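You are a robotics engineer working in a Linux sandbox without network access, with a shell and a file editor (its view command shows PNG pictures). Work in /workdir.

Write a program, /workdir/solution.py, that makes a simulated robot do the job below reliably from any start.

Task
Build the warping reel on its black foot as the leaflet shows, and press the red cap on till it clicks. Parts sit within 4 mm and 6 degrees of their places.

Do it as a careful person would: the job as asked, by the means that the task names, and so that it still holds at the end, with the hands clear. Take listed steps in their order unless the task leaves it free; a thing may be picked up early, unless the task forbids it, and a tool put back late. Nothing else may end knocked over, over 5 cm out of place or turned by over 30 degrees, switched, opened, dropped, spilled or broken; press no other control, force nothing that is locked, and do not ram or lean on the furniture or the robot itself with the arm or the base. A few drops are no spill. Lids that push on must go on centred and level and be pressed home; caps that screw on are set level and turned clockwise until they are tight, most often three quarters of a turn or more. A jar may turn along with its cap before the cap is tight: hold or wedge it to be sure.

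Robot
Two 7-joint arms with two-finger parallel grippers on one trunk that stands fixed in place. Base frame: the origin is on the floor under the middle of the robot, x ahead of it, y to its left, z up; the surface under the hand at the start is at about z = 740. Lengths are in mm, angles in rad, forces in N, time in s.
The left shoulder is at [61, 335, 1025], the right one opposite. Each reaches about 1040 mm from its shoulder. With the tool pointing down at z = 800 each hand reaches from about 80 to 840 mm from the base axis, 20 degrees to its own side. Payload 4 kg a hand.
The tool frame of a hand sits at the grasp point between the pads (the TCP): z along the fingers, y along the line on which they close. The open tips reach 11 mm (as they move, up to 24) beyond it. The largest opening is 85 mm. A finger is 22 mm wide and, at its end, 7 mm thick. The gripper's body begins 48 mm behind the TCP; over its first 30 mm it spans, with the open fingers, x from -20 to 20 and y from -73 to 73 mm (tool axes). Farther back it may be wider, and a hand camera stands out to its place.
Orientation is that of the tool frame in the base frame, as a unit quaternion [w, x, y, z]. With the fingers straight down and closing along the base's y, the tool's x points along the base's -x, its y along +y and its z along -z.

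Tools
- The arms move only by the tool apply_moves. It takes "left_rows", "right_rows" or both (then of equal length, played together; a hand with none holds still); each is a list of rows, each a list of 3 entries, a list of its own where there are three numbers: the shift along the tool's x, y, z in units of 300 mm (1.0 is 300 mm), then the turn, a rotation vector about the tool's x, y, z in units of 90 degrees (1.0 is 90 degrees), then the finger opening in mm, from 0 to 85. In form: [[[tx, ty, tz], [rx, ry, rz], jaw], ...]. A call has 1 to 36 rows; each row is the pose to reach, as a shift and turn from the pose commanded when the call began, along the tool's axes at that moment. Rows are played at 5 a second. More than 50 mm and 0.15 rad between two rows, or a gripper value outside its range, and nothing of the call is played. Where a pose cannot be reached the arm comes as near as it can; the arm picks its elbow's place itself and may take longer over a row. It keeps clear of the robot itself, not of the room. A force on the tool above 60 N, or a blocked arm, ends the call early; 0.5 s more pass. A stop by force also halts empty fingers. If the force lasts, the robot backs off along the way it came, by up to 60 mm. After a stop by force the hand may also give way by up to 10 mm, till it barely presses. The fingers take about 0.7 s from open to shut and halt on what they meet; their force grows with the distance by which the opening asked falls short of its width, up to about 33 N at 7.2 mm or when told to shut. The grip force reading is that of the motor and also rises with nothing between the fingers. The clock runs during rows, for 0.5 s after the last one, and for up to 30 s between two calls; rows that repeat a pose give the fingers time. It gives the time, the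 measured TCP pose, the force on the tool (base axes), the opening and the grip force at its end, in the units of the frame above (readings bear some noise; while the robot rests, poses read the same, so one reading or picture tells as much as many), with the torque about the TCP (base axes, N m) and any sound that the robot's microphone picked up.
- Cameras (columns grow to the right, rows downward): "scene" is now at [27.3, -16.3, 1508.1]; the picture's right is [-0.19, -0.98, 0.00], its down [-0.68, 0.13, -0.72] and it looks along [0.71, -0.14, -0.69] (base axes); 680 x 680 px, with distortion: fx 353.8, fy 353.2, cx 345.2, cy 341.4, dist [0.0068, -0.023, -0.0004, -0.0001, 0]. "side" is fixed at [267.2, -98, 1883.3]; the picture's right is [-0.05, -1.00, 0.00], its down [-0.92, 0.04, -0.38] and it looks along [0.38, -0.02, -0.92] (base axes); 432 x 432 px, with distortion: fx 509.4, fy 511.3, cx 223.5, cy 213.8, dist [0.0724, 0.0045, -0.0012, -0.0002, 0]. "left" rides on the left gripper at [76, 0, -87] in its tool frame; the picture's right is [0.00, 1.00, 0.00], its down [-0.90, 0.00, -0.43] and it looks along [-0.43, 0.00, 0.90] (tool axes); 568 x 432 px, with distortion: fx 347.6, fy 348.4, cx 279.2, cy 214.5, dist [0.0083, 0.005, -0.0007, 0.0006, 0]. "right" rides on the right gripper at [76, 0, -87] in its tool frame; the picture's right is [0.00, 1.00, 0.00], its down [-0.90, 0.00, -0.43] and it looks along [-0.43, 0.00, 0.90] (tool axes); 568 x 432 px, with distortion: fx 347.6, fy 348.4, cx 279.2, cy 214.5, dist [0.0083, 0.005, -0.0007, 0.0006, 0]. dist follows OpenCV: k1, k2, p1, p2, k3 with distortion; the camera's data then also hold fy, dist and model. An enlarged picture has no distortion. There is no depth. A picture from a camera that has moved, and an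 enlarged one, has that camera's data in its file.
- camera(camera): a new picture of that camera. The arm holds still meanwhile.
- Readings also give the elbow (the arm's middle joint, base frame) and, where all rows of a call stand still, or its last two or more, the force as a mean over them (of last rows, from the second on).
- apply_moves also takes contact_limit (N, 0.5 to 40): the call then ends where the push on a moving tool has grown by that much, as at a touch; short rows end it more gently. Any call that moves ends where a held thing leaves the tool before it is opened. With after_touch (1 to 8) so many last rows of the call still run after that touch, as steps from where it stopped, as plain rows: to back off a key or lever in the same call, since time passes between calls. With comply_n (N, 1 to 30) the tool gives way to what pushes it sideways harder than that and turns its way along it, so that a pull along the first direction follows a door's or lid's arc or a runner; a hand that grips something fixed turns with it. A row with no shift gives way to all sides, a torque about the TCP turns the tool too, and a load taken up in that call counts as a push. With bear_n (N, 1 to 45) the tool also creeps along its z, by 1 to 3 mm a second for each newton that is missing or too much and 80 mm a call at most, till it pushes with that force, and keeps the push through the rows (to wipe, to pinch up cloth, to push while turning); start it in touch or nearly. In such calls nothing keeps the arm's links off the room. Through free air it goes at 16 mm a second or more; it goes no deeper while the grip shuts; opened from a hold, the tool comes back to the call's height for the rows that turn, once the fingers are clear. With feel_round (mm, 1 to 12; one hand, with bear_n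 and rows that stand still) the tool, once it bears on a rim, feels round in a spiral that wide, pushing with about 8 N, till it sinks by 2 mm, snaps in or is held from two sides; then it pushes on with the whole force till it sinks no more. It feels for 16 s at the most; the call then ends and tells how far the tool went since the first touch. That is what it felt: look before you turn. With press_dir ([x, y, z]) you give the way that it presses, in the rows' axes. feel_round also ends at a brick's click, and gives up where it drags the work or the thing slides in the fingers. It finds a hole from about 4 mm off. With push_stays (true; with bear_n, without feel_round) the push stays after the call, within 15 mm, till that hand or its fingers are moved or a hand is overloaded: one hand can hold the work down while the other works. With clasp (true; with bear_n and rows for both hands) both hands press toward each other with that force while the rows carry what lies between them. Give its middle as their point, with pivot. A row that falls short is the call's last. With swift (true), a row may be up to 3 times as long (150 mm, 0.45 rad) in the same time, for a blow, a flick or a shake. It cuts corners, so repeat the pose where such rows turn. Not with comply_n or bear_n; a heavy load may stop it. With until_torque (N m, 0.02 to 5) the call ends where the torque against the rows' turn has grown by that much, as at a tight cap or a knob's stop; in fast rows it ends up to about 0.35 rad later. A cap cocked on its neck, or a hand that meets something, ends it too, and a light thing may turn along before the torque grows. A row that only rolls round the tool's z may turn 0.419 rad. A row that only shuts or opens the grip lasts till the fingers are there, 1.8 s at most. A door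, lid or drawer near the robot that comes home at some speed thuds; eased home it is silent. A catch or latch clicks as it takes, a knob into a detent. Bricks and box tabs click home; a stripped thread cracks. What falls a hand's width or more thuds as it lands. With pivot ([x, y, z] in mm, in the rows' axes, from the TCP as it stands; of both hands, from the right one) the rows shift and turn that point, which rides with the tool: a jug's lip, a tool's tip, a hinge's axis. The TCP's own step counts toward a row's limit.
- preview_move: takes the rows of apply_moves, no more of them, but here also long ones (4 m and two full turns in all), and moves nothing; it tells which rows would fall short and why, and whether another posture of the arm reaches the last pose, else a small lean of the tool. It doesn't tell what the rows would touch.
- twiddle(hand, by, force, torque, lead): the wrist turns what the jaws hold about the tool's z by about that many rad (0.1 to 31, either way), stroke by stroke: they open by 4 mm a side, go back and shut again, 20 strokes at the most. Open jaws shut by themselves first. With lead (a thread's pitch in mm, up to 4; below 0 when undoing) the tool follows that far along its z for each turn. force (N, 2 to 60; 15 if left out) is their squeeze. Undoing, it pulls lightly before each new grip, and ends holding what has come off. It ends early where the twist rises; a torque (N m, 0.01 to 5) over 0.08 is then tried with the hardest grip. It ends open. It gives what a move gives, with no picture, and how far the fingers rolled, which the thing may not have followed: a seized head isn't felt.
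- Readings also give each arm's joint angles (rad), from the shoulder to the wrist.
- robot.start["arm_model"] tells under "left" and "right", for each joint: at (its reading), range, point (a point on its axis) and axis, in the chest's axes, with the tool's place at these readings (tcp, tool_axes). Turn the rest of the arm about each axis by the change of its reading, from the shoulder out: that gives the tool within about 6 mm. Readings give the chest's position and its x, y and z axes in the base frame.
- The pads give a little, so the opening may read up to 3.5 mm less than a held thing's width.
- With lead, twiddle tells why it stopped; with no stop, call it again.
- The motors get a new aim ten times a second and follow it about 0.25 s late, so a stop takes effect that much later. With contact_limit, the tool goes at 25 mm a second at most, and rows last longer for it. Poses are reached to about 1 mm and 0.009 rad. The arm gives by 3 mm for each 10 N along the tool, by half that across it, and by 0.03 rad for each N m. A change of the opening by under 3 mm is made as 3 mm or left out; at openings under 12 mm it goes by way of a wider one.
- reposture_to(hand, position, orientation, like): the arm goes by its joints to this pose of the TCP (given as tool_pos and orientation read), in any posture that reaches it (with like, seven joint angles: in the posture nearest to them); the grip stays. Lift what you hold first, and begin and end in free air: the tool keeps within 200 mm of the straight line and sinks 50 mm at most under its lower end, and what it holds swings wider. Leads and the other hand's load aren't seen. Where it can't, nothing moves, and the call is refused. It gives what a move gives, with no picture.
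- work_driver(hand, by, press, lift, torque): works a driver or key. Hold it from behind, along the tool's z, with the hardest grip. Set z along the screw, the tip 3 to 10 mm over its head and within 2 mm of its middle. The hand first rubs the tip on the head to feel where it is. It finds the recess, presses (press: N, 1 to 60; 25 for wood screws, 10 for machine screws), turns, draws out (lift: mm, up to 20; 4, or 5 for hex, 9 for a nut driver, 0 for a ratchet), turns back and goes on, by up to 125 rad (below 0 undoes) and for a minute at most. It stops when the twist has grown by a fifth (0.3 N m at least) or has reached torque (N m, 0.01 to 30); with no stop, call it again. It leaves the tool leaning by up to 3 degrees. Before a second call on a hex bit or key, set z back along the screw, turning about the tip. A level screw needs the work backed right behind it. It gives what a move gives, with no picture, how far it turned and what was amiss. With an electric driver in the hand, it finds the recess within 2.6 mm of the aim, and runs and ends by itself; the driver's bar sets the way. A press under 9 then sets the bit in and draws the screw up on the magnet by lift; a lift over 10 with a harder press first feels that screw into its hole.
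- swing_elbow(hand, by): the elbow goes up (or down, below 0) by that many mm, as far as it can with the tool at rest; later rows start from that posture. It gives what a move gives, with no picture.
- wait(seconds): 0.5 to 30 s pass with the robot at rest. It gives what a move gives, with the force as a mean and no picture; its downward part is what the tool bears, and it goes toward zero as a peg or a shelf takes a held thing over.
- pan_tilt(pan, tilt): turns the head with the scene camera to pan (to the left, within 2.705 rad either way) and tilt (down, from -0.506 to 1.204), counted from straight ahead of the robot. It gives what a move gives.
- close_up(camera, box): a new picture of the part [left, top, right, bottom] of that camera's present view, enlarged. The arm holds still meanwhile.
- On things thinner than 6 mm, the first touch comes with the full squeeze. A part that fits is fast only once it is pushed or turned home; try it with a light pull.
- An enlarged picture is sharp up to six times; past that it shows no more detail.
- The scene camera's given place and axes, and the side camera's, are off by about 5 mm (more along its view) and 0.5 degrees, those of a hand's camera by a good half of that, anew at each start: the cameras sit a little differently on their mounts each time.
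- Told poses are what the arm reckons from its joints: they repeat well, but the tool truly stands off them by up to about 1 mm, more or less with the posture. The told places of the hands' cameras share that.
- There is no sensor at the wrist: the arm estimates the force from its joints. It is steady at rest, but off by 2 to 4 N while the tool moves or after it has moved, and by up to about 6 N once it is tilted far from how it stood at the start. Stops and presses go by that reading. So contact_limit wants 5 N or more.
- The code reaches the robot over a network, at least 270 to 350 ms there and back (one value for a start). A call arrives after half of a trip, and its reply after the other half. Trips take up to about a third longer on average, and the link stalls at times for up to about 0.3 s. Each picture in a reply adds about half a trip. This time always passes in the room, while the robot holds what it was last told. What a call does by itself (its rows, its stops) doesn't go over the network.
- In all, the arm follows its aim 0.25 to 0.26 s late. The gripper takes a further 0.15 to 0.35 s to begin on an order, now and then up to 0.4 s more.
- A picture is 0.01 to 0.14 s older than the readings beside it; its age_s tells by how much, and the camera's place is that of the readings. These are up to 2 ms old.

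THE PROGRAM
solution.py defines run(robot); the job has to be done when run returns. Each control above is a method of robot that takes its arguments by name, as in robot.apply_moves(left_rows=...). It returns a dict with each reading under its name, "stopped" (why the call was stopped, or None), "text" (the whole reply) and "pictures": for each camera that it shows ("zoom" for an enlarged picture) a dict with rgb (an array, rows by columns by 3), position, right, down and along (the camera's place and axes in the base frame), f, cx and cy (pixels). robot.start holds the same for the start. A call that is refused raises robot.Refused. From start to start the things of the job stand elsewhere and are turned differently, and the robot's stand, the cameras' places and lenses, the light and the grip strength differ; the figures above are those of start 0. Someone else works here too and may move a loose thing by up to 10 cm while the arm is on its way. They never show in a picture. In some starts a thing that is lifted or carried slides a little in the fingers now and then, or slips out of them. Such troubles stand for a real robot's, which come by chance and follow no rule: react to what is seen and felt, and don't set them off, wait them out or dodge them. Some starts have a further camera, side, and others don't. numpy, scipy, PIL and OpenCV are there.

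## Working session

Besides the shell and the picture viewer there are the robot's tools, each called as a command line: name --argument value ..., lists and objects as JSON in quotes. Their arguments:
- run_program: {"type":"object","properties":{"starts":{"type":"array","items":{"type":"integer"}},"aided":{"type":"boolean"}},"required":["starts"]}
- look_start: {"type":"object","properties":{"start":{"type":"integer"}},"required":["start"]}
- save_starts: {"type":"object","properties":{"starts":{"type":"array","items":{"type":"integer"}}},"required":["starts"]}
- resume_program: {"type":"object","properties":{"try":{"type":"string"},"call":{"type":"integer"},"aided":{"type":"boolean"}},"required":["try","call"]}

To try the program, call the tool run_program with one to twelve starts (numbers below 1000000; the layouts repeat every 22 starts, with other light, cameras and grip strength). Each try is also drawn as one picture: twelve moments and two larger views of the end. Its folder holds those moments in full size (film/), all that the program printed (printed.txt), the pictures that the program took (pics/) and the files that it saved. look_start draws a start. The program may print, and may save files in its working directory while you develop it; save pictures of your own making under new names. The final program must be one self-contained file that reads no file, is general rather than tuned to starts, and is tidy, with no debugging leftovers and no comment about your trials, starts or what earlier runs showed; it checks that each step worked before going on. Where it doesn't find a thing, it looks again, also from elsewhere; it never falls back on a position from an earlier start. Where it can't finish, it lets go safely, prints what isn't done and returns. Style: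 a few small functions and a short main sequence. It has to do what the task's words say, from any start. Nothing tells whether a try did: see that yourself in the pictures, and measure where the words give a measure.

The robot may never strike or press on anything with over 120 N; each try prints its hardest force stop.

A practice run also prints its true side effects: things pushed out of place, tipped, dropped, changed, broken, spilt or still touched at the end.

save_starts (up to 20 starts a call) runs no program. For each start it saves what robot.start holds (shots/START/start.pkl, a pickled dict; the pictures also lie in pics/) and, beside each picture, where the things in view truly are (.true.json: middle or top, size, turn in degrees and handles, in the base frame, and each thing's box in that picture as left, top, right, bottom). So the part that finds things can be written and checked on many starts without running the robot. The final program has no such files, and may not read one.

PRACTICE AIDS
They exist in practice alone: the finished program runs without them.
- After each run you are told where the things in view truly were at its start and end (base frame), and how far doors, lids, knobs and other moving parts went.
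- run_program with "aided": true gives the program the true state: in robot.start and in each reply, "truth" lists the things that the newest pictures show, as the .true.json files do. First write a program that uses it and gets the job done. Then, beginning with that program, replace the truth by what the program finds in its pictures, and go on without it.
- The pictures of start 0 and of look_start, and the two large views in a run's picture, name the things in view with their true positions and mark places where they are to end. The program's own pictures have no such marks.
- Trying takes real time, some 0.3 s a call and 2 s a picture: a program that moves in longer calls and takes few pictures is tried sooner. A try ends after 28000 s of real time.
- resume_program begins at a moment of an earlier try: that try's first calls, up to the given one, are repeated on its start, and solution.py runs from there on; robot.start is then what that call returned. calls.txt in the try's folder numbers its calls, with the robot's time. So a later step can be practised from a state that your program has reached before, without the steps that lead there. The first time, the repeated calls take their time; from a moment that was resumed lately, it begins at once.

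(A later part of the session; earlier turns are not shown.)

run_program --starts '[22,23,25,26,27,41,54,58]'

```text
start 22: the program ran to its end; ended at 715 s after 302 calls; force stops 0; side effects: none; picture: runs/028_start22/film.png
truly, at the start (base frame, mm): reel foot middle [694.0, -137.0, 841.0], turned -45.0 degrees; cross arm middle [712.0, 102.0, 755.0], turned 1.0 degrees; cross arm middle [711.0, 158.0, 755.0], turned 1.0 degrees; cross arm middle [710.0, 214.0, 755.0], turned 1.0 degrees; cross arm middle [709.0, 270.0, 755.0], turned 1.0 degrees; reel stave middle [710.0, -330.0, 824.0], turned -90.0 degrees; reel stave middle [710.0, -390.0, 824.0], turned -90.0 degrees; reel stave middle [768.0, -330.0, 824.0], turned -90.0 degrees; reel stave middle [768.0, -390.0, 824.0], turned -90.0 degrees; white bearing ring middle [624.0, -357.0, 750.0], turned 104.0 degrees; red end cap middle [585.0, -419.0, 752.0], turned -33.0 degrees; blue towel middle [640.0, 467.0, 766.0], its own corners [[584.0, 380.0, 749.0], [617.0, 435.0, 741.0], [675.0, 550.0, 741.0], [580.0, 430.0, 754.0]], 16% lying open; stave rack middle [700.0, -360.0, 752.0], turned -90.0 degrees
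truly, at the end (base frame, mm): reel foot middle [694.0, -137.0, 841.0], turned -45.0 degrees; cross arm middle [695.0, -137.0, 783.0], turned -79.0 degrees; cross arm middle [695.0, -137.0, 783.0], turned 10.0 degrees; cross arm middle [695.0, -137.0, 921.0], turned -79.0 degrees; cross arm middle [695.0, -137.0, 921.0], turned 10.0 degrees; reel stave middle [716.0, -250.0, 852.0], turned -91.0 degrees; reel stave middle [808.0, -117.0, 852.0], turned -40.0 degrees; reel stave middle [673.0, -24.0, 852.0], turned -60.0 degrees; reel stave middle [582.0, -157.0, 852.0], turned -75.0 degrees; white bearing ring middle [695.0, -137.0, 770.0], turned 93.0 degrees; red end cap middle [694.0, -137.0, 941.0], turned -15.0 degrees; blue towel middle [640.0, 467.0, 766.0], its own corners [[584.0, 380.0, 749.0], [617.0, 435.0, 741.0], [675.0, 550.0, 741.0], [580.0, 430.0, 754.0]], 16% lying open
0.72
[612s #257]    fit measure_seat x [695.1, -137.1, 740.0] yaw 0.0 lean [0.0, -0.0] True 0.68
[612s #257] seat [ 695.1 -137.1  921. ] at [637.1, -117.2, 982.8] head 11 tilt 35 [1.038, 0.878, 0.429, 0.916, 0.201, 1.058, -1.08]
[622s #263] over: off [-0.5  0.1 38.7]
[632s #265]    PRESS {'contact_limit': 16} [ 642.8 -146.4  953. ] [ 643.2 -146.   952.7] [-1.7, 1.0, -0.8] None
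[640s #266]    PRESS {'contact_limit': 16} [ 642.8 -146.4  944.7] [ 643.3 -146.5  944.3] [-1.9, 0.9, -2.3] None
[641s #267] lowered: True off [-0.4  0.1  0.7] [-2.3, 0.7, 2.2]
[645s #270]    seated? cross arm [696.2, -137.2, 921.2] yaw 9.9 lean [-0.3, -0.1] DOWN 0.86 1.0
[647s #271] SAVED 9 built
[657s #274]    fit follow_foot foot [694.0, -137.6, 740.0] yaw -0.0 lean [-0.0, -0.0] True 0.67
[657s #274]    upright? True 1 [ 716. -252.] 0.75 lean [-1.1  0.5] 0.74 glint [0.99]
[657s #274]    upright? True 1 [672. -24.] 0.82 lean [-4.1  0.1] 0.7 glint [1.01]
[657s #274]    upright? True 1 [ 808. -118.] 0.73 lean [-6.4  0.8] 0.74 glint [1.01]
[657s #274]    upright? True 1 [ 580. -157.] 0.84 lean [-1.5  0.6] 0.84 glint [0.99]
[664s #278]    fit inspect rack [701.3, -359.8, 740.0] yaw -0.1 lean [-0.0, -0.0] True 0.68
[664s #278] scan 2 cap sure
[664s #278]       cap [584.0, -418.6, 752.4] yaw -179.9 lean [-18.5, -0.3] True 0.84
[664s #278] TAKE cap [584.0, -418.6, 752.4] yaw -179.9 lean [-18.5, -0.3] at [572.1, -418.8, 768.1] head 1 tilt 39
[668s #280]    fit take cap [583.9, -418.6, 752.9] yaw 179.4 lean [-18.9, 0.1] True 0.83
[678s #285] took right 21.7 at [572.4, -418.1, 813.5] head 0 tilt 39 [-0.511, 0.686, -0.323, 2.243, -0.003, -0.419, 0.337]
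[686s #288] held cap [671.8, -142.8, 964.8] yaw -165.1 lean [-0.8, -0.5] moved [-0.7  0.5 -0.1] [ 0.3 -0.6  0. ] 0.69
[686s #288]    fit follow_foot foot [693.2, -137.5, 740.0] yaw -0.0 lean [-0.0, -0.0] True 0.77
[686s #288]    fit measure_seat x [693.7, -137.4, 740.0] yaw 0.0 lean [0.0, 0.0] True 0.8
[686s #288] seat [ 693.7 -137.4  941. ] at [666.1, -145.1, 982.8] head 16 tilt 20 [0.412, 0.578, 0.195, 1.339, -0.141, 0.881, 0.082]
[696s #294] over: off [ 0.2 -0.3 18.6]
[699s #295] lowered: True off [0.3 0.2 2. ] [-0.5, -1.3, 5.4]
[699s #296]    SOUND 'heard' snap ['heard: snap']
[701s #296]    PRESS {'bear_n': 14} [ 688.3 -139.6  957.6] [ 688.  -139.4  960. ] [-3.8, -2.9, 13.5] None
[703s #297]    PRESS {'bear_n': 2} [ 688.  -139.4  960. ] [ 688.1 -139.3  960. ] [0.7, -1.5, 2.2] None
[708s #300] SAVED 10 built
[715s #302] END wall 1221 cpu 53

start 23: the program ran to its end; ended at 784 s after 327 calls; force stops 0; side effects: none; picture: runs/028_start23/film.png
truly, at the start (base frame, mm): reel foot middle [621.0, -50.0, 841.0], turned -62.0 degrees; cross arm middle [605.0, 145.0, 755.0], turned 5.0 degrees; cross arm middle [600.0, 200.0, 755.0], turned 5.0 degrees; cross arm middle [595.0, 256.0, 755.0], turned 5.0 degrees; cross arm middle [590.0, 312.0, 755.0], turned 5.0 degrees; reel stave middle [632.0, -290.0, 824.0], turned -94.0 degrees; reel stave middle [628.0, -350.0, 824.0], turned -94.0 degrees; reel stave middle [690.0, -294.0, 824.0], turned -94.0 degrees; reel stave middle [686.0, -354.0, 824.0], turned -94.0 degrees; white bearing ring middle [514.0, -403.0, 748.0], turned -29.0 degrees; red end cap middle [567.0, -339.0, 755.0], turned 73.0 degrees; arm board middle [597.0, 228.0, 743.0], turned -85.0 degrees
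truly, at the end (base frame, mm): reel foot middle [621.0, -50.0, 841.0], turned -62.0 degrees; cross arm middle [621.0, -50.0, 783.0], turned -70.0 degrees; cross arm middle [621.0, -50.0, 783.0], turned 20.0 degrees; cross arm middle [621.0, -49.0, 921.0], turned -70.0 degrees; cross arm middle [621.0, -50.0, 921.0], turned 20.0 degrees; reel stave middle [660.0, -158.0, 852.0], turned -97.0 degrees; reel stave middle [729.0, -10.0, 852.0], turned -80.0 degrees; reel stave middle [582.0, 58.0, 852.0], turned -60.0 degrees; reel stave middle [513.0, -89.0, 852.0], turned -76.0 degrees; white bearing ring middle [621.0, -50.0, 770.0], turned -30.0 degrees; red end cap middle [621.0, -50.0, 941.0], turned 103.0 degrees; blue towel middle [540.0, 516.0, 766.0], its own corners [[484.0, 430.0, 749.0], [517.0, 485.0, 741.0], [575.0, 600.0, 741.0], [480.0, 480.0, 754.0]], 16% lying open; stave rack middle [620.0, -320.0, 752.0], turned -94.0 degrees
1.1, -49.3, 740.0] yaw -0.0 lean [0.0, 0.0] True 0.81
[678s #281]    fit measure_seat x [621.4, -49.7, 740.0] yaw -0.0 lean [0.0, -0.0] True 0.74
[678s #281] seat [621.4 -49.7 921. ] at [561.2, -40.4, 983.4] head 20 tilt 20 [1.014, 0.707, 0.461, 1.14, 0.0, 1.164, -1.025]
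[687s #287] over: off [ 0.2 -0.  37.8]
[698s #289]    PRESS {'contact_limit': 16} [572.3 -66.7 953.9] [572.2 -66.8 953.9] [0.5, 1.7, 0.1] None
[705s #290]    PRESS {'contact_limit': 16} [572.3 -66.7 945.4] [572.7 -66.7 946.1] [-0.6, -2.2, 0.9] None
[707s #291] lowered: True off [-0.   0.1 -0.7] [1.3, -1.7, 3.4]
[710s #294]    seated? cross arm [621.5, -49.7, 922.5] yaw 20.0 lean [0.8, 0.4] DOWN 0.83 1.0
[712s #295] SAVED 9 built
[722s #298]    fit follow_foot foot [619.5, -51.2, 740.0] yaw -0.0 lean [-0.0, 0.0] True 0.65
[722s #298]    upright? True 1 [ 658. -160.] 0.79 lean [-1.4  0.4] 0.77 glint [1.0]
[722s #298]    upright? True 1 [581.  58.] 0.77 lean [-4.6 -0.2] 0.61 glint [1.02]
[722s #298]    upright? True 1 [728. -12.] 0.76 lean [ 1.4 -0.2] 0.79 glint [1.01]
[722s #298]    upright? True 1 [510. -90.] 0.79 lean [-0.9  0.4] 0.79 glint [1.02]
[729s #302]    fit inspect rack [617.5, -320.6, 740.0] yaw -3.8 lean [-0.0, -0.0] True 0.84
[729s #302] scan 2 cap sure
[729s #302]       cap [563.7, -339.7, 757.0] yaw -180.0 lean [-0.2, 0.1] True 0.84
[729s #302] TAKE cap [563.7, -339.7, 757.0] yaw -180.0 lean [-0.2, 0.1] at [557.3, -339.3, 775.6] head -4 tilt 20
[734s #304]    fit take cap [564.2, -339.5, 756.7] yaw -180.0 lean [-0.1, -0.0] True 0.77
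[746s #310] took right 21.6 at [558.4, -339.1, 820.3] head -3 tilt 20 [0.152, 0.574, 0.225, 2.026, -0.501, 0.225, 0.428]
[754s #313] held cap [598.8, -61.0, 964.9] yaw -150.0 lean [-0.4, -0.1] moved [-0.2  0.4  0. ] [ 0.1 -0.3 -0. ] 0.71
[754s #313]    fit follow_foot foot [618.4, -51.0, 740.0] yaw -0.0 lean [-0.0, -0.0] True 0.85
[754s #313]    fit measure_seat x [619.2, -51.0, 740.1] yaw 0.0 lean [0.0, -0.0] True 0.87
[754s #313] seat [619.2 -51.  941. ] at [593.4, -64.2, 983.3] head 27 tilt 20 [0.714, 0.506, 0.401, 1.487, -0.288, 0.845, 0.225]
[764s #319] over: off [-0.3  0.4 17.6]
[767s #320] lowered: True off [0.5 0.3 2.7] [-1.4, -1.8, 5.2]
[767s #321]    SOUND 'heard' snap ['heard: snap']
[769s #321]    PRESS {'bear_n': 14} [613.8 -54.1 958. ] [613.7 -54.3 960.7] [-4.6, -4.0, 14.8] None
[771s #322]    PRESS {'bear_n': 2} [613.7 -54.3 960.7] [613.8 -54.2 960.8] [0.3, -1.7, 1.5] None
[776s #325] SAVED 10 built
[784s #327] END wall 1361 cpu 62

start 25: the program ran to its end; ended at 740 s after 322 calls; force stops 0; side effects: none; picture: runs/028_start25/film.png
truly, at the start (base frame, mm): reel foot middle [695.0, -2.0, 841.0], turned -66.0 degrees; cross arm middle [711.0, 151.0, 755.0], turned -4.0 degrees; cross arm middle [715.0, 206.0, 755.0], turned -4.0 degrees; cross arm middle [719.0, 262.0, 755.0], turned -4.0 degrees; cross arm middle [723.0, 318.0, 755.0], turned -4.0 degrees; reel stave middle [710.0, -280.0, 824.0], turned -90.0 degrees; reel stave middle [710.0, -340.0, 824.0], turned -90.0 degrees; reel stave middle [768.0, -280.0, 824.0], turned -90.0 degrees; reel stave middle [768.0, -340.0, 824.0], turned -90.0 degrees; white bearing ring middle [645.0, -241.0, 750.0], turned -104.0 degrees; red end cap middle [631.0,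 -397.0, 754.0], turned 151.0 degrees; arm board middle [717.0, 234.0, 743.0], turned -94.0 degrees
truly, at the end (base frame, mm): reel foot middle [695.0, -2.0, 841.0], turned -66.0 degrees; cross arm middle [695.0, -2.0, 783.0], turned -77.0 degrees; cross arm middle [695.0, -2.0, 783.0], turned 14.0 degrees; cross arm middle [695.0, -2.0, 921.0], turned -76.0 degrees; cross arm middle [695.0, -2.0, 921.0], turned 14.0 degrees; reel stave middle [722.0, -114.0, 852.0], turned -77.0 degrees; reel stave middle [806.0, 26.0, 852.0], turned -51.0 degrees; reel stave middle [669.0, 110.0, 852.0], turned -62.0 degrees; reel stave middle [584.0, -29.0, 852.0], turned -64.0 degrees; white bearing ring middle [695.0, -2.0, 770.0], turned -53.0 degrees; red end cap middle [695.0, -2.0, 941.0], turned -88.0 degrees; blue towel middle [640.0, 517.0, 766.0], its own corners [[584.0, 430.0, 749.0], [617.0, 485.0, 741.0], [675.0, 600.0, 741.0], [580.0, 480.0, 754.0]], 16% lying open
, 0.805, -1.079]
[638s #282] over: off [-0.4  0.3 38.2]
[648s #284]    PRESS {'contact_limit': 16} [643.5 -15.2 952.9] [644.1 -15.1 953. ] [-2.1, 1.0, 0.2] None
[656s #285]    PRESS {'contact_limit': 16} [643.5 -15.2 944.6] [643.5 -15.7 944.2] [-2.5, 1.2, 0.8] None
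[658s #286] lowered: True off [ 0.1 -0.8 -0.3] [-2.7, 2.0, 3.3]
[661s #289]    seated? cross arm [696.8, -1.4, 921.0] yaw 13.8 lean [-0.3, -0.2] DOWN 0.8 1.0
[663s #290] SAVED 9 built
[672s #293]    fit follow_foot foot [695.4, -3.5, 740.0] yaw -0.0 lean [-0.0, 0.0] True 0.65
[672s #293]    upright? True 1 [ 722. -116.] 0.8 lean [-0.9  0.3] 0.8 glint [1.03]
[672s #293]    upright? True 1 [668. 110.] 0.8 lean [-1.6 -0.2] 0.81 glint [1.01]
[672s #293]    upright? True 1 [808.  23.] 0.83 lean [5.3 0.4] 0.8 glint [1.01]
[672s #293]    upright? True 1 [583. -30.] 0.85 lean [-4.4  0.3] 0.68 glint [1.02]
[679s #297]    fit inspect rack [701.7, -311.1, 740.0] yaw -0.1 lean [-0.0, 0.0] True 0.81
[679s #297] scan 2 cap sure
[679s #297]       cap [632.0, -398.4, 754.5] yaw -119.1 lean [-9.1, -42.6] True 0.79
[679s #297] TAKE cap [632.0, -398.4, 754.5] yaw -119.1 lean [-9.1, -42.6] at [630.1, -406.5, 772.3] head -103 tilt 24
[689s #299]    fit take cap [631.7, -397.0, 754.7] yaw -116.7 lean [-7.3, -43.2] True 0.76
[698s #304] took right 22.0 at [630.4, -405.8, 818.2] head -101 tilt 24 [0.049, 1.018, 0.822, 1.332, -1.096, 1.401, -0.787]
[710s #308] held cap [674.7, -15.3, 966.5] yaw 15.1 lean [-1.6, -1.8] moved [ 0.8 -1.1  0.9] [ 1.6 -1.5  0. ] 0.68
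[710s #308]    fit follow_foot foot [695.8, -3.3, 740.0] yaw 0.0 lean [0.0, 0.0] True 0.73
[710s #308]    fit measure_seat x [695.6, -3.1, 740.0] yaw 0.0 lean [0.0, 0.0] True 0.86
[710s #308] seat [695.6  -3.1 941. ] at [667.9, -17.4, 984.4] head 27 tilt 20 [0.799, 0.759, 0.703, 1.119, -0.588, 1.082, 0.339]
[716s #311] over: off [ 0.1  0.1 18. ]
[719s #312] lowered: True off [0.2 0.5 2.1] [-0.3, -0.1, 6.0]
[719s #313]    SOUND 'heard' snap ['heard: snap']
[721s #313]    PRESS {'bear_n': 14} [689.4  -4.6 957.7] [689.3  -4.7 960.3] [-3.2, -0.8, 13.9] None
[723s #314]    PRESS {'bear_n': 2} [689.3  -4.7 960.3] [689.4  -4.6 960.3] [1.0, 0.9, 2.9] None
[728s #317] SAVED 10 built
[734s #319]    MISSED right [-0.6 -0.7 -7.2] [-0.8 -0.3 -0.3] [0.525, 0.145, 1.286, 1.869, -0.215, 0.984, 0.316] at [400.0, -560.0, 1030.0] head -30 tilt 15 22
[735s #320]    travel right [1.05, 1.39] now 1.47 [0.485, 0.164, 1.271, 1.881, -0.257, 0.969, 0.351]
[739s #321] END wall 1317 cpu 66

start 26: the program ran to its end; ended at 1849 s after 495 calls; force stops 0; side effects: none; picture: runs/028_start26/film.png
truly, at the start (base frame, mm): reel foot middle [668.0, 32.0, 841.0], turned -169.0 degrees; cross arm middle [708.0, 211.0, 755.0], turned 4.0 degrees; cross arm middle [704.0, 267.0, 755.0], turned 4.0 degrees; cross arm middle [700.0, 323.0, 755.0], turned 4.0 degrees; cross arm middle [696.0, 379.0, 755.0], turned 4.0 degrees; reel stave middle [733.0, -242.0, 824.0], turned -101.0 degrees; reel stave middle [722.0, -301.0, 824.0], turned -101.0 degrees; reel stave middle [790.0, -253.0, 824.0], turned -101.0 degrees; reel stave middle [779.0, -312.0, 824.0], turned -101.0 degrees; white bearing ring middle [620.0, -218.0, 750.0], turned 111.0 degrees; red end cap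 middle [594.0, -327.0, 753.0], turned -116.0 degrees; arm board middle [702.0, 295.0, 743.0], turned -86.0 degrees
truly, at the end (base frame, mm): reel foot middle [668.0, 32.0, 841.0], turned -169.0 degrees; cross arm middle [669.0, 31.0, 783.0], turned -71.0 degrees; cross arm middle [668.0, 31.0, 783.0], turned 20.0 degrees; cross arm middle [700.0, 323.0, 755.0], turned 4.0 degrees; cross arm middle [696.0, 379.0, 755.0], turned 4.0 degrees; reel stave middle [707.0, -77.0, 852.0], turned -89.0 degrees; reel stave middle [722.0, -301.0, 824.0], turned -101.0 degrees; reel stave middle [631.0, 139.0, 852.0], turned -59.0 degrees; reel stave middle [776.0, 70.0, 852.0], turned -75.0 degrees; white bearing ring middle [669.0, 32.0, 770.0], turned 172.0 degrees; red end cap middle [594.0, -327.0, 753.0], turned -116.0 degrees; blue towel middle [640.0, 567.0, 766.0], its own corners [[584.0, 480.0, 749.0], [617.0, 535.0, 741.0], [675.0, 650.0, 741.0], [580.0, 530.0, 754.0]], 16% lying open; arm board middle [702.0, 295.0, 743.0], turned -86.0 degrees
 [-0.0, 0.0] False 0.78
[1640s #454]    fit inspect rack [717.3, -267.8, 740.0] yaw -10.6 lean [-0.0, 0.0] True 0.79
[1640s #454] scan 2 stave sure
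[1640s #454]       rack [717.3, -267.8, 740.0] yaw -10.6 lean [-0.0, 0.0] False 0.78
[1640s #454]    CPU scan 19.8
[1666s #458]    fit inspect rack [716.9, -267.8, 740.0] yaw -10.5 lean [-0.0, 0.0] True 0.86
[1666s #458] scan 2 stave sure
[1666s #458]       rack [716.9, -267.8, 740.0] yaw -10.5 lean [-0.0, 0.0] False 0.86
[1666s #458]    CPU scan 17.4
[1700s #464]    fit inspect rack [715.6, -271.4, 740.0] yaw -10.7 lean [-0.0, 0.0] True 0.82
[1700s #464] scan 2 stave sure
[1700s #464]       rack [715.6, -271.4, 740.0] yaw -10.7 lean [-0.0, 0.0] False 0.82
[1700s #464]    CPU scan 12.8
[1720s #468]    fit inspect rack [715.6, -271.4, 740.0] yaw -10.7 lean [-0.0, 0.0] False 0.0
[1720s #468] scan 2 stave sure
[1720s #468]       rack [715.6, -271.4, 740.0] yaw -10.7 lean [-0.0, 0.0] False 0.0
[1720s #468]    CPU scan 4.1
[1739s #474]    fit inspect rack [717.2, -267.7, 740.0] yaw -10.4 lean [-0.0, 0.0] True 0.77
[1739s #474] scan 2 stave sure
[1739s #474]       rack [717.2, -267.7, 740.0] yaw -10.4 lean [-0.0, 0.0] False 0.77
[1739s #474]    CPU scan 10.5
[1755s #478]    fit inspect rack [717.3, -267.9, 740.0] yaw -10.5 lean [-0.0, 0.0] True 0.85
[1755s #478] scan 2 stave sure
[1755s #478]       rack [717.3, -267.9, 740.0] yaw -10.5 lean [-0.0, 0.0] False 0.85
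[1755s #478]    CPU scan 14.6
[1780s #483]    fit inspect rack [717.3, -267.9, 740.0] yaw -10.5 lean [-0.0, 0.0] False 0.0
[1780s #483] scan 2 stave sure
[1780s #483]       rack [717.3, -267.9, 740.0] yaw -10.5 lean [-0.0, 0.0] False 0.0
[1780s #483]    CPU scan 19.1
[1804s #487]    fit inspect rack [717.3, -267.9, 740.0] yaw -10.5 lean [-0.0, 0.0] False 0.0
[1804s #487] scan 2 stave sure
[1804s #487]       rack [717.3, -267.9, 740.0] yaw -10.5 lean [-0.0, 0.0] False 0.0
[1804s #487]    CPU scan 17.8
[1830s #491]    fit inspect rack [717.3, -267.9, 740.0] yaw -10.5 lean [-0.0, 0.0] False 0.0
[1830s #491] scan 2 stave sure
[1830s #491]       rack [717.3, -267.9, 740.0] yaw -10.5 lean [-0.0, 0.0] False 0.0
[1830s #491]    CPU scan 13.1
[1848s #495]    fit inspect rack [717.3, -267.9, 740.0] yaw -10.5 lean [-0.0, 0.0] False 0.0
[1848s #495] scan 2 stave sure
[1848s #495]       rack [717.3, -267.9, 740.0] yaw -10.5 lean [-0.0, 0.0] False 0.0
[1848s #495]    CPU scan 12.4
[1848s #495] TROUBLE there is no stave that can be taken
[1848s #495] END wall 3251 cpu 903

start 27: the program ran to its end; ended at 764 s after 323 calls; force stops 0; side effects: none; picture: runs/028_start27/film.png
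truly, at the start (base frame, mm): reel foot middle [671.0, -93.0, 841.0], turned -18.0 degrees; cross arm middle [660.0, 56.0, 755.0], turned 0.0 degrees; cross arm middle [660.0, 112.0, 755.0], turned 0.0 degrees; cross arm middle [660.0, 168.0, 755.0], turned 0.0 degrees; cross arm middle [660.0, 224.0, 755.0], turned 0.0 degrees; reel stave middle [660.0, -380.0, 824.0], turned -90.0 degrees; reel stave middle [660.0, -440.0, 824.0], turned -90.0 degrees; reel stave middle [718.0, -380.0, 824.0], turned -90.0 degrees; reel stave middle [718.0, -440.0, 824.0], turned -90.0 degrees; white bearing ring middle [541.0, -351.0, 749.0], turned -60.0 degrees; red end cap middle [768.0, -447.0, 749.0], turned 110.0 degrees; stave rack middle [650.0, -410.0, 752.0], turned -90.0 degrees; arm board middle [660.0, 140.0, 743.0], turned -90.0 degrees
truly, at the end (base frame, mm): reel foot middle [671.0, -93.0, 841.0], turned -18.0 degrees; cross arm middle [671.0, -93.0, 783.0], turned -65.0 degrees; cross arm middle [671.0, -93.0, 783.0], turned 25.0 degrees; cross arm middle [671.0, -93.0, 921.0], turned -65.0 degrees; cross arm middle [672.0, -93.0, 921.0], turned 25.0 degrees; reel stave middle [721.0, -197.0, 852.0], turned -74.0 degrees; reel stave middle [776.0, -45.0, 852.0], turned -55.0 degrees; reel stave middle [622.0, 11.0, 852.0], turned -57.0 degrees; reel stave middle [567.0, -142.0, 852.0], turned -54.0 degrees; white bearing ring middle [671.0, -93.0, 770.0], turned 15.0 degrees; red end cap middle [671.0, -93.0, 941.0], turned 158.0 degrees; blue towel middle [590.0, 416.0, 766.0], its own corners [[534.0, 330.0, 749.0], [567.0, 385.0, 741.0], [625.0, 500.0, 741.0], [530.0, 380.0, 754.0]], 16% lying open; stave rack middle [650.0, -410.0, 752.0], turned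 -90.0 degrees
.0 lean [-0.1, 0.1] at [758.2, -446.7, 769.2] head 6 tilt 20
[685s #287]    fit take cap [764.5, -446.1, 750.6] yaw -0.0 lean [-0.1, 0.1] False 0.09
[685s #287] TROUBLE the cap is not where it was
[685s #287] took right 34.8 at [758.5, -446.6, 811.3] head 6 tilt 20 [-0.227, 0.946, -0.03, 1.194, -0.131, 0.67, 0.414]
the cap is not where it was
[691s #289]    fit follow_foot foot [668.2, -94.1, 740.0] yaw 0.0 lean [-0.0, -0.0] True 0.7
[691s #289] scan 1 cross arm 
[691s #289] scan 1 bearing ring 
[691s #289] scan 1 cap 
[691s #289]       cap [796.3, -525.5, 751.0] yaw 0.0 lean [0.0, 0.0] False 0.6
[691s #289] scan 1 stave 
[691s #289]       rack [644.9, -409.9, 740.0] yaw -0.3 lean [-0.0, -0.0] False 0.84
[691s #290]    fit follow_foot foot [668.1, -94.2, 740.0] yaw -0.0 lean [-0.0, -0.0] True 0.65
[691s #290]    upright? True 1 [ 716. -199.] 0.74 lean [-2.2  0.8] 0.76 glint [1.01]
[691s #290]    upright? True 1 [620.  10.] 0.83 lean [-4.2 -0.4] 0.77 glint [1.01]
[691s #290]    upright? True 1 [773. -45.] 0.92 lean [ 1.4 -0.6] 0.91 glint [1.0]
[691s #290]    upright? True 1 [ 564. -143.] 0.82 lean [-3.1  0.5] 0.81 glint [1.01]
[702s #294]    fit inspect rack [644.9, -409.9, 740.0] yaw -0.3 lean [-0.0, -0.0] False 0.0
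[702s #294] scan 2 cap sure
[702s #294]       cap [804.3, -527.9, 750.1] yaw -0.0 lean [0.0, 0.1] True 0.86
[702s #294] TAKE cap [804.3, -527.9, 750.1] yaw -0.0 lean [0.0, 0.1] at [798.4, -525.6, 768.7] head -21 tilt 20
[706s #296]    fit take cap [804.6, -527.8, 750.1] yaw -0.0 lean [-0.1, 0.2] True 0.83
[722s #305] took right 22.0 at [799.3, -525.7, 814.4] head -21 tilt 20 [-0.141, 1.072, 0.264, 0.911, -0.243, 0.829, -0.01]
[734s #309] held cap [646.2, -101.8, 963.2] yaw 45.2 lean [-0.3, 0.1] moved [-0.1  1.1 -0.1] [ 0.1 -0.3 -0.1] 0.73
[734s #309]    fit follow_foot foot [668.1, -94.2, 740.0] yaw 0.0 lean [0.0, -0.0] True 0.76
[734s #309]    fit measure_seat x [668.2, -93.1, 740.0] yaw 0.0 lean [0.0, 0.0] True 0.86
[734s #309] seat [668.2 -93.1 941. ] at [640.8, -105.3, 982.2] head 24 tilt 20 [0.401, 0.555, 0.075, 1.374, -0.082, 0.867, 0.115]
[744s #315] over: off [-0.1  0.2 18.4]
[747s #316] lowered: True off [0.2 0.3 2. ] [-1.0, 0.4, 3.9]
[747s #317]    SOUND 'heard' snap ['heard: snap']
[749s #317]    PRESS {'bear_n': 14} [662.8 -96.5 958.5] [663.5 -96.4 959.6] [-2.7, -1.4, 12.3] None
[752s #318]    PRESS {'bear_n': 2} [663.5 -96.4 959.6] [663.7 -96.3 959.5] [1.3, 0.2, 2.0] None
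[757s #321] SAVED 10 built
[764s #323] END wall 1320 cpu 66

start 41: the program ran to its end; ended at 715 s after 301 calls; force stops 0; side effects: none; picture: runs/028_start41/film.png
truly, at the start (base frame, mm): reel foot middle [686.0, -41.0, 841.0], turned -19.0 degrees; cross arm middle [646.0, 187.0, 755.0], turned -163.0 degrees; cross arm middle [670.0, 259.0, 755.0], turned 4.0 degrees; cross arm middle [667.0, 315.0, 755.0], turned 4.0 degrees; cross arm middle [663.0, 371.0, 755.0], turned 4.0 degrees; reel stave middle [681.0, -248.0, 824.0], turned -87.0 degrees; reel stave middle [684.0, -308.0, 824.0], turned -87.0 degrees; reel stave middle [739.0, -246.0, 824.0], turned -87.0 degrees; reel stave middle [742.0, -306.0, 824.0], turned -87.0 degrees; white bearing ring middle [601.0, -244.0, 750.0], turned -87.0 degrees; red end cap middle [764.0, -174.0, 749.0], turned -172.0 degrees; arm board middle [669.0, 287.0, 743.0], turned -86.0 degrees; blue towel middle [590.0, 566.0, 766.0], its own corners [[534.0, 480.0, 749.0], [567.0, 535.0, 741.0], [625.0, 650.0, 741.0], [530.0, 530.0, 754.0]], 16% lying open
truly, at the end (base frame, mm): reel foot middle [687.0, -41.0, 841.0], turned -19.0 degrees; cross arm middle [687.0, -41.0, 783.0], turned 125.0 degrees; cross arm middle [686.0, -41.0, 783.0], turned 34.0 degrees; cross arm middle [687.0, -41.0, 921.0], turned -55.0 degrees; cross arm middle [687.0, -42.0, 921.0], turned 34.0 degrees; reel stave middle [752.0, -135.0, 852.0], turned -84.0 degrees; reel stave middle [781.0, 23.0, 852.0], turned -68.0 degrees; reel stave middle [621.0, 53.0, 852.0], turned -88.0 degrees; reel stave middle [591.0, -106.0, 852.0], turned -67.0 degrees; white bearing ring middle [687.0, -41.0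, 770.0], turned -104.0 degrees; red end cap middle [687.0, -41.0, 941.0], turned 143.0 degrees; blue towel middle [590.0, 566.0, 766.0], its own corners [[534.0, 480.0, 749.0], [567.0, 535.0, 741.0], [625.0, 650.0, 741.0], [530.0, 530.0, 754.0]], 16% lying open
aw -0.0 lean [0.0, 0.0] True 0.72
[601s #256]    fit measure_seat x [687.0, -41.9, 740.0] yaw 0.0 lean [0.0, 0.0] True 0.72
[601s #256] seat [687.  -41.9 921. ] at [622.2, -43.4, 983.9] head 34 tilt 35 [1.183, 0.958, 0.915, 0.942, -0.148, 1.23, -1.196]
[611s #262] over: off [ 0.2  0.5 37.4]
[621s #264]    PRESS {'contact_limit': 16} [643.1 -71.5 952.6] [643.2 -72.  953.4] [1.7, -0.3, -1.9] None
[629s #265]    PRESS {'contact_limit': 16} [643.1 -71.5 944.2] [642.8 -71.7 944.6] [2.1, 0.0, -2.4] None
[630s #266] lowered: True off [ 0.  -0.2 -0.7] [2.5, 0.0, -1.9]
[634s #269]    seated? cross arm [687.1, -42.1, 920.3] yaw 34.2 lean [0.2, 0.1] DOWN 0.87 1.0
[636s #270] SAVED 9 built
[647s #273]    fit follow_foot foot [686.0, -39.5, 740.0] yaw -0.0 lean [-0.0, -0.0] True 0.61
[647s #273]    upright? True 1 [ 751. -136.] 0.76 lean [ 0.3 -0.7] 0.76 glint [1.04]
[647s #273]    upright? True 1 [622.  56.] 0.79 lean [-4. -1.] 0.62 glint [1.02]
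[647s #273]    upright? True 1 [782.  26.] 0.89 lean [ 2.2 -0.7] 0.91 glint [1.0]
[647s #273]    upright? True 1 [ 590. -105.] 0.82 lean [-3.8  0.3] 0.76 glint [1.02]
[658s #277]    fit inspect rack [674.3, -279.0, 740.0] yaw 2.8 lean [-0.0, -0.0] True 0.67
[658s #277] scan 2 cap sure
[658s #277]       cap [764.6, -174.0, 749.2] yaw 0.0 lean [-0.0, 0.9] True 0.8
[658s #277]    CPU plan 5.4
[658s #277] TAKE cap [764.6, -174.0, 749.2] yaw 0.0 lean [-0.0, 0.9] at [761.1, -187.4, 767.1] head 76 tilt 41
[667s #279]    fit take cap [765.0, -174.0, 749.5] yaw -0.0 lean [0.0, 0.8] True 0.87
[676s #284] took right 22.1 at [760.9, -188.0, 812.8] head 75 tilt 41 [-0.26, 1.176, -0.452, 0.969, -0.368, 0.941, 1.623]
[684s #287] held cap [654.8, -58.6, 963.9] yaw -45.1 lean [-0.8, -0.5] moved [ 1.2 -0.4 -0.9] [ 0.5 -0.7  0. ] 0.83
[684s #287]    fit follow_foot foot [686.2, -41.3, 740.0] yaw 0.0 lean [0.0, -0.0] True 0.71
[684s #287]    fit measure_seat x [686.3, -40.8, 740.0] yaw 0.0 lean [0.0, 0.0] True 0.75
[684s #287] seat [686.3 -40.8 941. ] at [640.9, -65.5, 982.6] head 30 tilt 42 [0.363, 0.45, -0.019, 1.778, -0.461, 0.204, 0.571]
[694s #293] over: off [ 0.4 -0.  17.5]
[697s #294] lowered: True off [ 0.4 -0.   0.7] [-2.1, -0.7, 3.3]
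[697s #295]    SOUND 'heard' snap ['heard: snap']
[699s #295]    PRESS {'bear_n': 14} [672.8 -47.5 958.5] [672.6 -47.7 959.2] [-6.7, -3.0, 14.3] None
[701s #296]    PRESS {'bear_n': 2} [672.6 -47.7 959.2] [672.8 -47.6 959.4] [-1.8, -1.0, 1.0] None
[706s #299] SAVED 10 built
[715s #301] END wall 1194 cpu 58

start 54: the program ran to its end; ended at 705 s after 298 calls; force stops 0; side effects: none; picture: runs/028_start54/film.png
truly, at the start (base frame, mm): 
truly, at the end (base frame, mm): reel foot middle [599.0, -145.0, 841.0], turned 160.0 degrees; cross arm middle [598.0, -146.0, 783.0], turned -84.0 degrees; cross arm middle [599.0, -146.0, 783.0], turned 6.0 degrees; cross arm middle [599.0, -145.0, 921.0], turned -84.0 degrees; cross arm middle [598.0, -146.0, 921.0], turned 6.0 degrees; reel stave middle [610.0, -260.0, 852.0], turned -58.0 degrees; reel stave middle [713.0, -134.0, 852.0], turned -51.0 degrees; reel stave middle [587.0, -32.0, 852.0], turned -45.0 degrees; reel stave middle [484.0, -157.0, 852.0], turned -18.0 degrees; white bearing ring middle [599.0, -145.0, 770.0], turned -65.0 degrees; red end cap middle [599.0, -145.0, 941.0], turned -105.0 degrees; blue towel middle [540.0, 416.0, 766.0], its own corners [[484.0, 330.0, 749.0], [517.0, 385.0, 741.0], [575.0, 500.0, 741.0], [480.0, 380.0, 754.0]], 16% lying open; stave rack middle [623.0, -438.0, 752.0], turned -80.0 degrees
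.77
[606s #258]    fit measure_seat x [598.9, -145.6, 739.9] yaw 0.0 lean [-0.0, 0.0] True 0.77
[606s #258] seat [ 598.9 -145.6  921. ] at [544.5, -120.4, 983.8] head 6 tilt 28 [1.229, 0.752, 0.597, 1.157, -0.002, 1.018, -0.935]
[614s #263] over: off [-0.2 -0.  38.3]
[624s #265]    PRESS {'contact_limit': 16} [ 547.2 -150.7  953.7] [ 547.7 -150.6  953.7] [-0.5, 2.0, -0.7] None
[632s #266]    PRESS {'contact_limit': 16} [ 547.2 -150.7  945.5] [ 547.4 -150.9  945.2] [-0.3, 1.0, 0.3] None
[634s #267] lowered: True off [ 0.4 -0.2  0.2] [-0.6, 1.1, 1.2]
[637s #270]    seated? cross arm [598.6, -145.7, 922.5] yaw 5.6 lean [1.0, 0.1] DOWN 0.87 1.0
[639s #271] SAVED 9 built
[650s #274]    fit follow_foot foot [598.9, -145.0, 740.0] yaw -0.0 lean [0.0, 0.0] True 0.71
[650s #274]    upright? True 1 [ 611. -261.] 0.78 lean [-2.2  1.6] 0.77 glint [0.99]
[650s #274]    upright? True 1 [587. -31.] 0.8 lean [-0.3 -0. ] 0.8 glint [1.01]
[650s #274]    upright? True 1 [ 713. -133.] 0.82 lean [-0.1 -0.1] 0.82 glint [1.01]
[650s #274]    upright? True 1 [ 483. -157.] 0.81 lean [-1.3  0.5] 0.8 glint [1.01]
[657s #278]    fit inspect rack [622.6, -437.8, 740.0] yaw 10.5 lean [-0.0, 0.0] True 0.84
[657s #278] scan 2 cap sure
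[657s #278]       cap [601.2, -465.4, 755.9] yaw 0.0 lean [-0.9, 0.0] True 0.83
[657s #278]    CPU plan 2.4
[657s #278] TAKE cap [601.2, -465.4, 755.9] yaw 0.0 lean [-0.9, 0.0] at [591.7, -467.3, 776.4] head 12 tilt 21
[664s #280]    fit take cap [601.0, -465.6, 756.1] yaw 0.1 lean [-0.8, -0.3] True 0.77
[673s #285] took right 22.0 at [592.3, -467.9, 822.3] head 12 tilt 21 [-0.543, 0.682, -0.262, 1.801, -0.096, 0.368, 0.66]
[683s #289] held cap [577.8, -149.5, 964.7] yaw -0.0 lean [0.2, 0.8] moved [-0.3  0.2 -0.3] [-0.7  0.4 -0. ] 0.75
[683s #289]    fit follow_foot foot [598.7, -145.5, 740.0] yaw -0.0 lean [0.0, -0.0] True 0.77
[683s #289]    fit measure_seat x [598.4, -145.3, 740.0] yaw 0.0 lean [-0.0, 0.0] True 0.79
[683s #289] seat [ 598.4 -145.3  941. ] at [569.4, -151.5, 985.9] head 12 tilt 20 [0.651, 0.38, 0.4, 1.674, -0.164, 0.766, 0.007]
[686s #290] over: off [-0.3 -0.  17.7]
[689s #291] lowered: True off [0.3 0.2 1.8] [2.5, -1.1, 5.6]
[689s #292]    SOUND 'heard' snap ['heard: snap']
[691s #292]    PRESS {'bear_n': 14} [ 589.9 -147.6  960.7] [ 589.9 -147.9  963. ] [-0.6, -1.4, 13.6] None
[693s #293]    PRESS {'bear_n': 2} [ 589.9 -147.9  963. ] [ 590.  -147.8  963.1] [3.6, 0.1, 1.5] None
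[698s #296] SAVED 10 built
[705s #298] END wall 1186 cpu 57

start 58: the program ran to its end; ended at 725 s after 307 calls; force stops 0; side effects: none; picture: runs/028_start58/film.png
truly, at the start (base frame, mm): reel foot middle [692.0, -118.0, 841.0], turned -45.0 degrees; cross arm middle [714.0, 106.0, 755.0], turned 0.0 degrees; cross arm middle [714.0, 162.0, 755.0], turned 0.0 degrees; cross arm middle [713.0, 218.0, 755.0], turned 0.0 degrees; cross arm middle [713.0, 274.0, 755.0], turned 0.0 degrees; reel stave middle [710.0, -330.0, 824.0], turned -90.0 degrees; reel stave middle [710.0, -390.0, 824.0], turned -90.0 degrees; reel stave middle [768.0, -330.0, 824.0], turned -90.0 degrees; reel stave middle [768.0, -390.0, 824.0], turned -90.0 degrees; white bearing ring middle [711.0, -451.0, 748.0], turned -21.0 degrees; red end cap middle [817.0, -364.0, 749.0], turned -86.0 degrees; stave rack middle [700.0, -360.0, 752.0], turned -90.0 degrees; arm board middle [714.0, 190.0, 743.0], turned -90.0 degrees
truly, at the end (base frame, mm): reel foot middle [692.0, -118.0, 841.0], turned -45.0 degrees; cross arm middle [691.0, -118.0, 783.0], turned -77.0 degrees; cross arm middle [691.0, -118.0, 783.0], turned 12.0 degrees; cross arm middle [691.0, -118.0, 921.0], turned -77.0 degrees; cross arm middle [691.0, -118.0, 921.0], turned 12.0 degrees; reel stave middle [717.0, -230.0, 852.0], turned -97.0 degrees; reel stave middle [804.0, -95.0, 852.0], turned -90.0 degrees; reel stave middle [666.0, -6.0, 852.0], turned -73.0 degrees; reel stave middle [579.0, -141.0, 852.0], turned -67.0 degrees; white bearing ring middle [692.0, -118.0, 770.0], turned -51.0 degrees; red end cap middle [692.0, -118.0, 941.0], turned -55.0 degrees; blue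 towel middle [640.0, 467.0, 766.0], its own corners [[584.0, 380.0, 749.0], [617.0, 435.0, 741.0], [675.0, 550.0, 741.0], [580.0, 430.0, 754.0]], 16% lying open
128.5  954.6] [0.0, 1.7, 0.8] None
[648s #273]    PRESS {'contact_limit': 16} [ 638.1 -129.3  944.9] [ 638.5 -128.7  945.9] [-1.4, 1.9, -0.3] None
[649s #274] lowered: True off [-0.   0.3 -0.6] [-1.7, 0.5, 2.9]
[653s #277]    seated? cross arm [690.5, -118.3, 920.5] yaw 11.6 lean [-0.0, 0.0] DOWN 0.89 1.0
[655s #278] SAVED 9 built
[666s #281]    fit follow_foot foot [691.8, -117.5, 740.0] yaw 0.0 lean [0.0, 0.0] True 0.64
[666s #281]    upright? True 1 [ 718. -230.] 0.74 lean [-12.    4.2] 0.46 glint [1.03]
[666s #281]    upright? True 1 [665.  -5.] 0.79 lean [-1.7 -0.2] 0.78 glint [1.03]
[666s #281]    upright? True 1 [805. -96.] 0.8 lean [-9.6  1.2] 0.78 glint [1.04]
[666s #281]    upright? True 1 [ 578. -139.] 0.83 lean [-1.8  0.7] 0.82 glint [1.0]
[666s #282]    fit follow_foot foot [690.7, -117.4, 740.0] yaw 0.0 lean [0.0, 0.0] True 0.66
[666s #282] scan 1 cross arm 
[666s #282] scan 1 bearing ring 
[666s #282] scan 1 cap 
[666s #282]       cap [809.9, -359.2, 751.0] yaw 0.0 lean [0.0, 0.0] False 0.71
[666s #282] scan 1 stave 
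[666s #282]       rack [698.2, -356.8, 740.0] yaw -0.5 lean [0.0, -0.0] False 0.82
[677s #286]    fit inspect rack [699.3, -359.0, 740.0] yaw 0.1 lean [-0.0, -0.0] True 0.7
[677s #286] scan 2 cap sure
[677s #286]       cap [816.6, -363.3, 750.0] yaw 0.0 lean [0.0, 0.2] True 0.83
[677s #286] TAKE cap [816.6, -363.3, 750.0] yaw 0.0 lean [0.0, 0.2] at [810.1, -362.5, 768.7] head -7 tilt 28
[682s #288]    fit take cap [816.8, -363.3, 750.3] yaw 0.0 lean [0.2, 0.1] True 0.85
[691s #293] took right 21.7 at [810.4, -362.4, 814.6] head -7 tilt 28 [0.18, 0.99, 0.431, 1.211, -0.574, 0.55, 0.291]
[699s #296] held cap [670.2, -125.5, 964.5] yaw 29.9 lean [3.8, -0.4] moved [-0.   0.9 -0.4] [ 0.6  3.8 -0. ] 0.82
[699s #296]    fit follow_foot foot [691.2, -117.4, 740.0] yaw -0.0 lean [0.0, 0.0] True 0.81
[699s #296]    fit measure_seat x [691.1, -117.2, 740.0] yaw -0.0 lean [-0.0, 0.0] True 0.87
[699s #296] seat [ 691.1 -117.2  941. ] at [663.7, -129.1, 984.3] head 23 tilt 28 [0.539, 0.525, 0.382, 1.508, -0.414, 0.686, 0.415]
[705s #299] over: off [-0.3 -0.1 18.2]
[708s #300] lowered: True off [-0.5  0.   1.1] [-4.7, -2.2, 3.0]
[708s #301]    SOUND 'heard' snap ['heard: snap']
[710s #301]    PRESS {'bear_n': 14} [ 683.3 -120.7  958.9] [ 682.6 -120.8  959.9] [-9.1, -3.3, 13.7] None
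[712s #302]    PRESS {'bear_n': 2} [ 682.6 -120.8  959.9] [ 683.  -120.7  960. ] [-4.8, -2.2, 1.5] None
[716s #305] SAVED 10 built
[725s #307] END wall 1233 cpu 70
```

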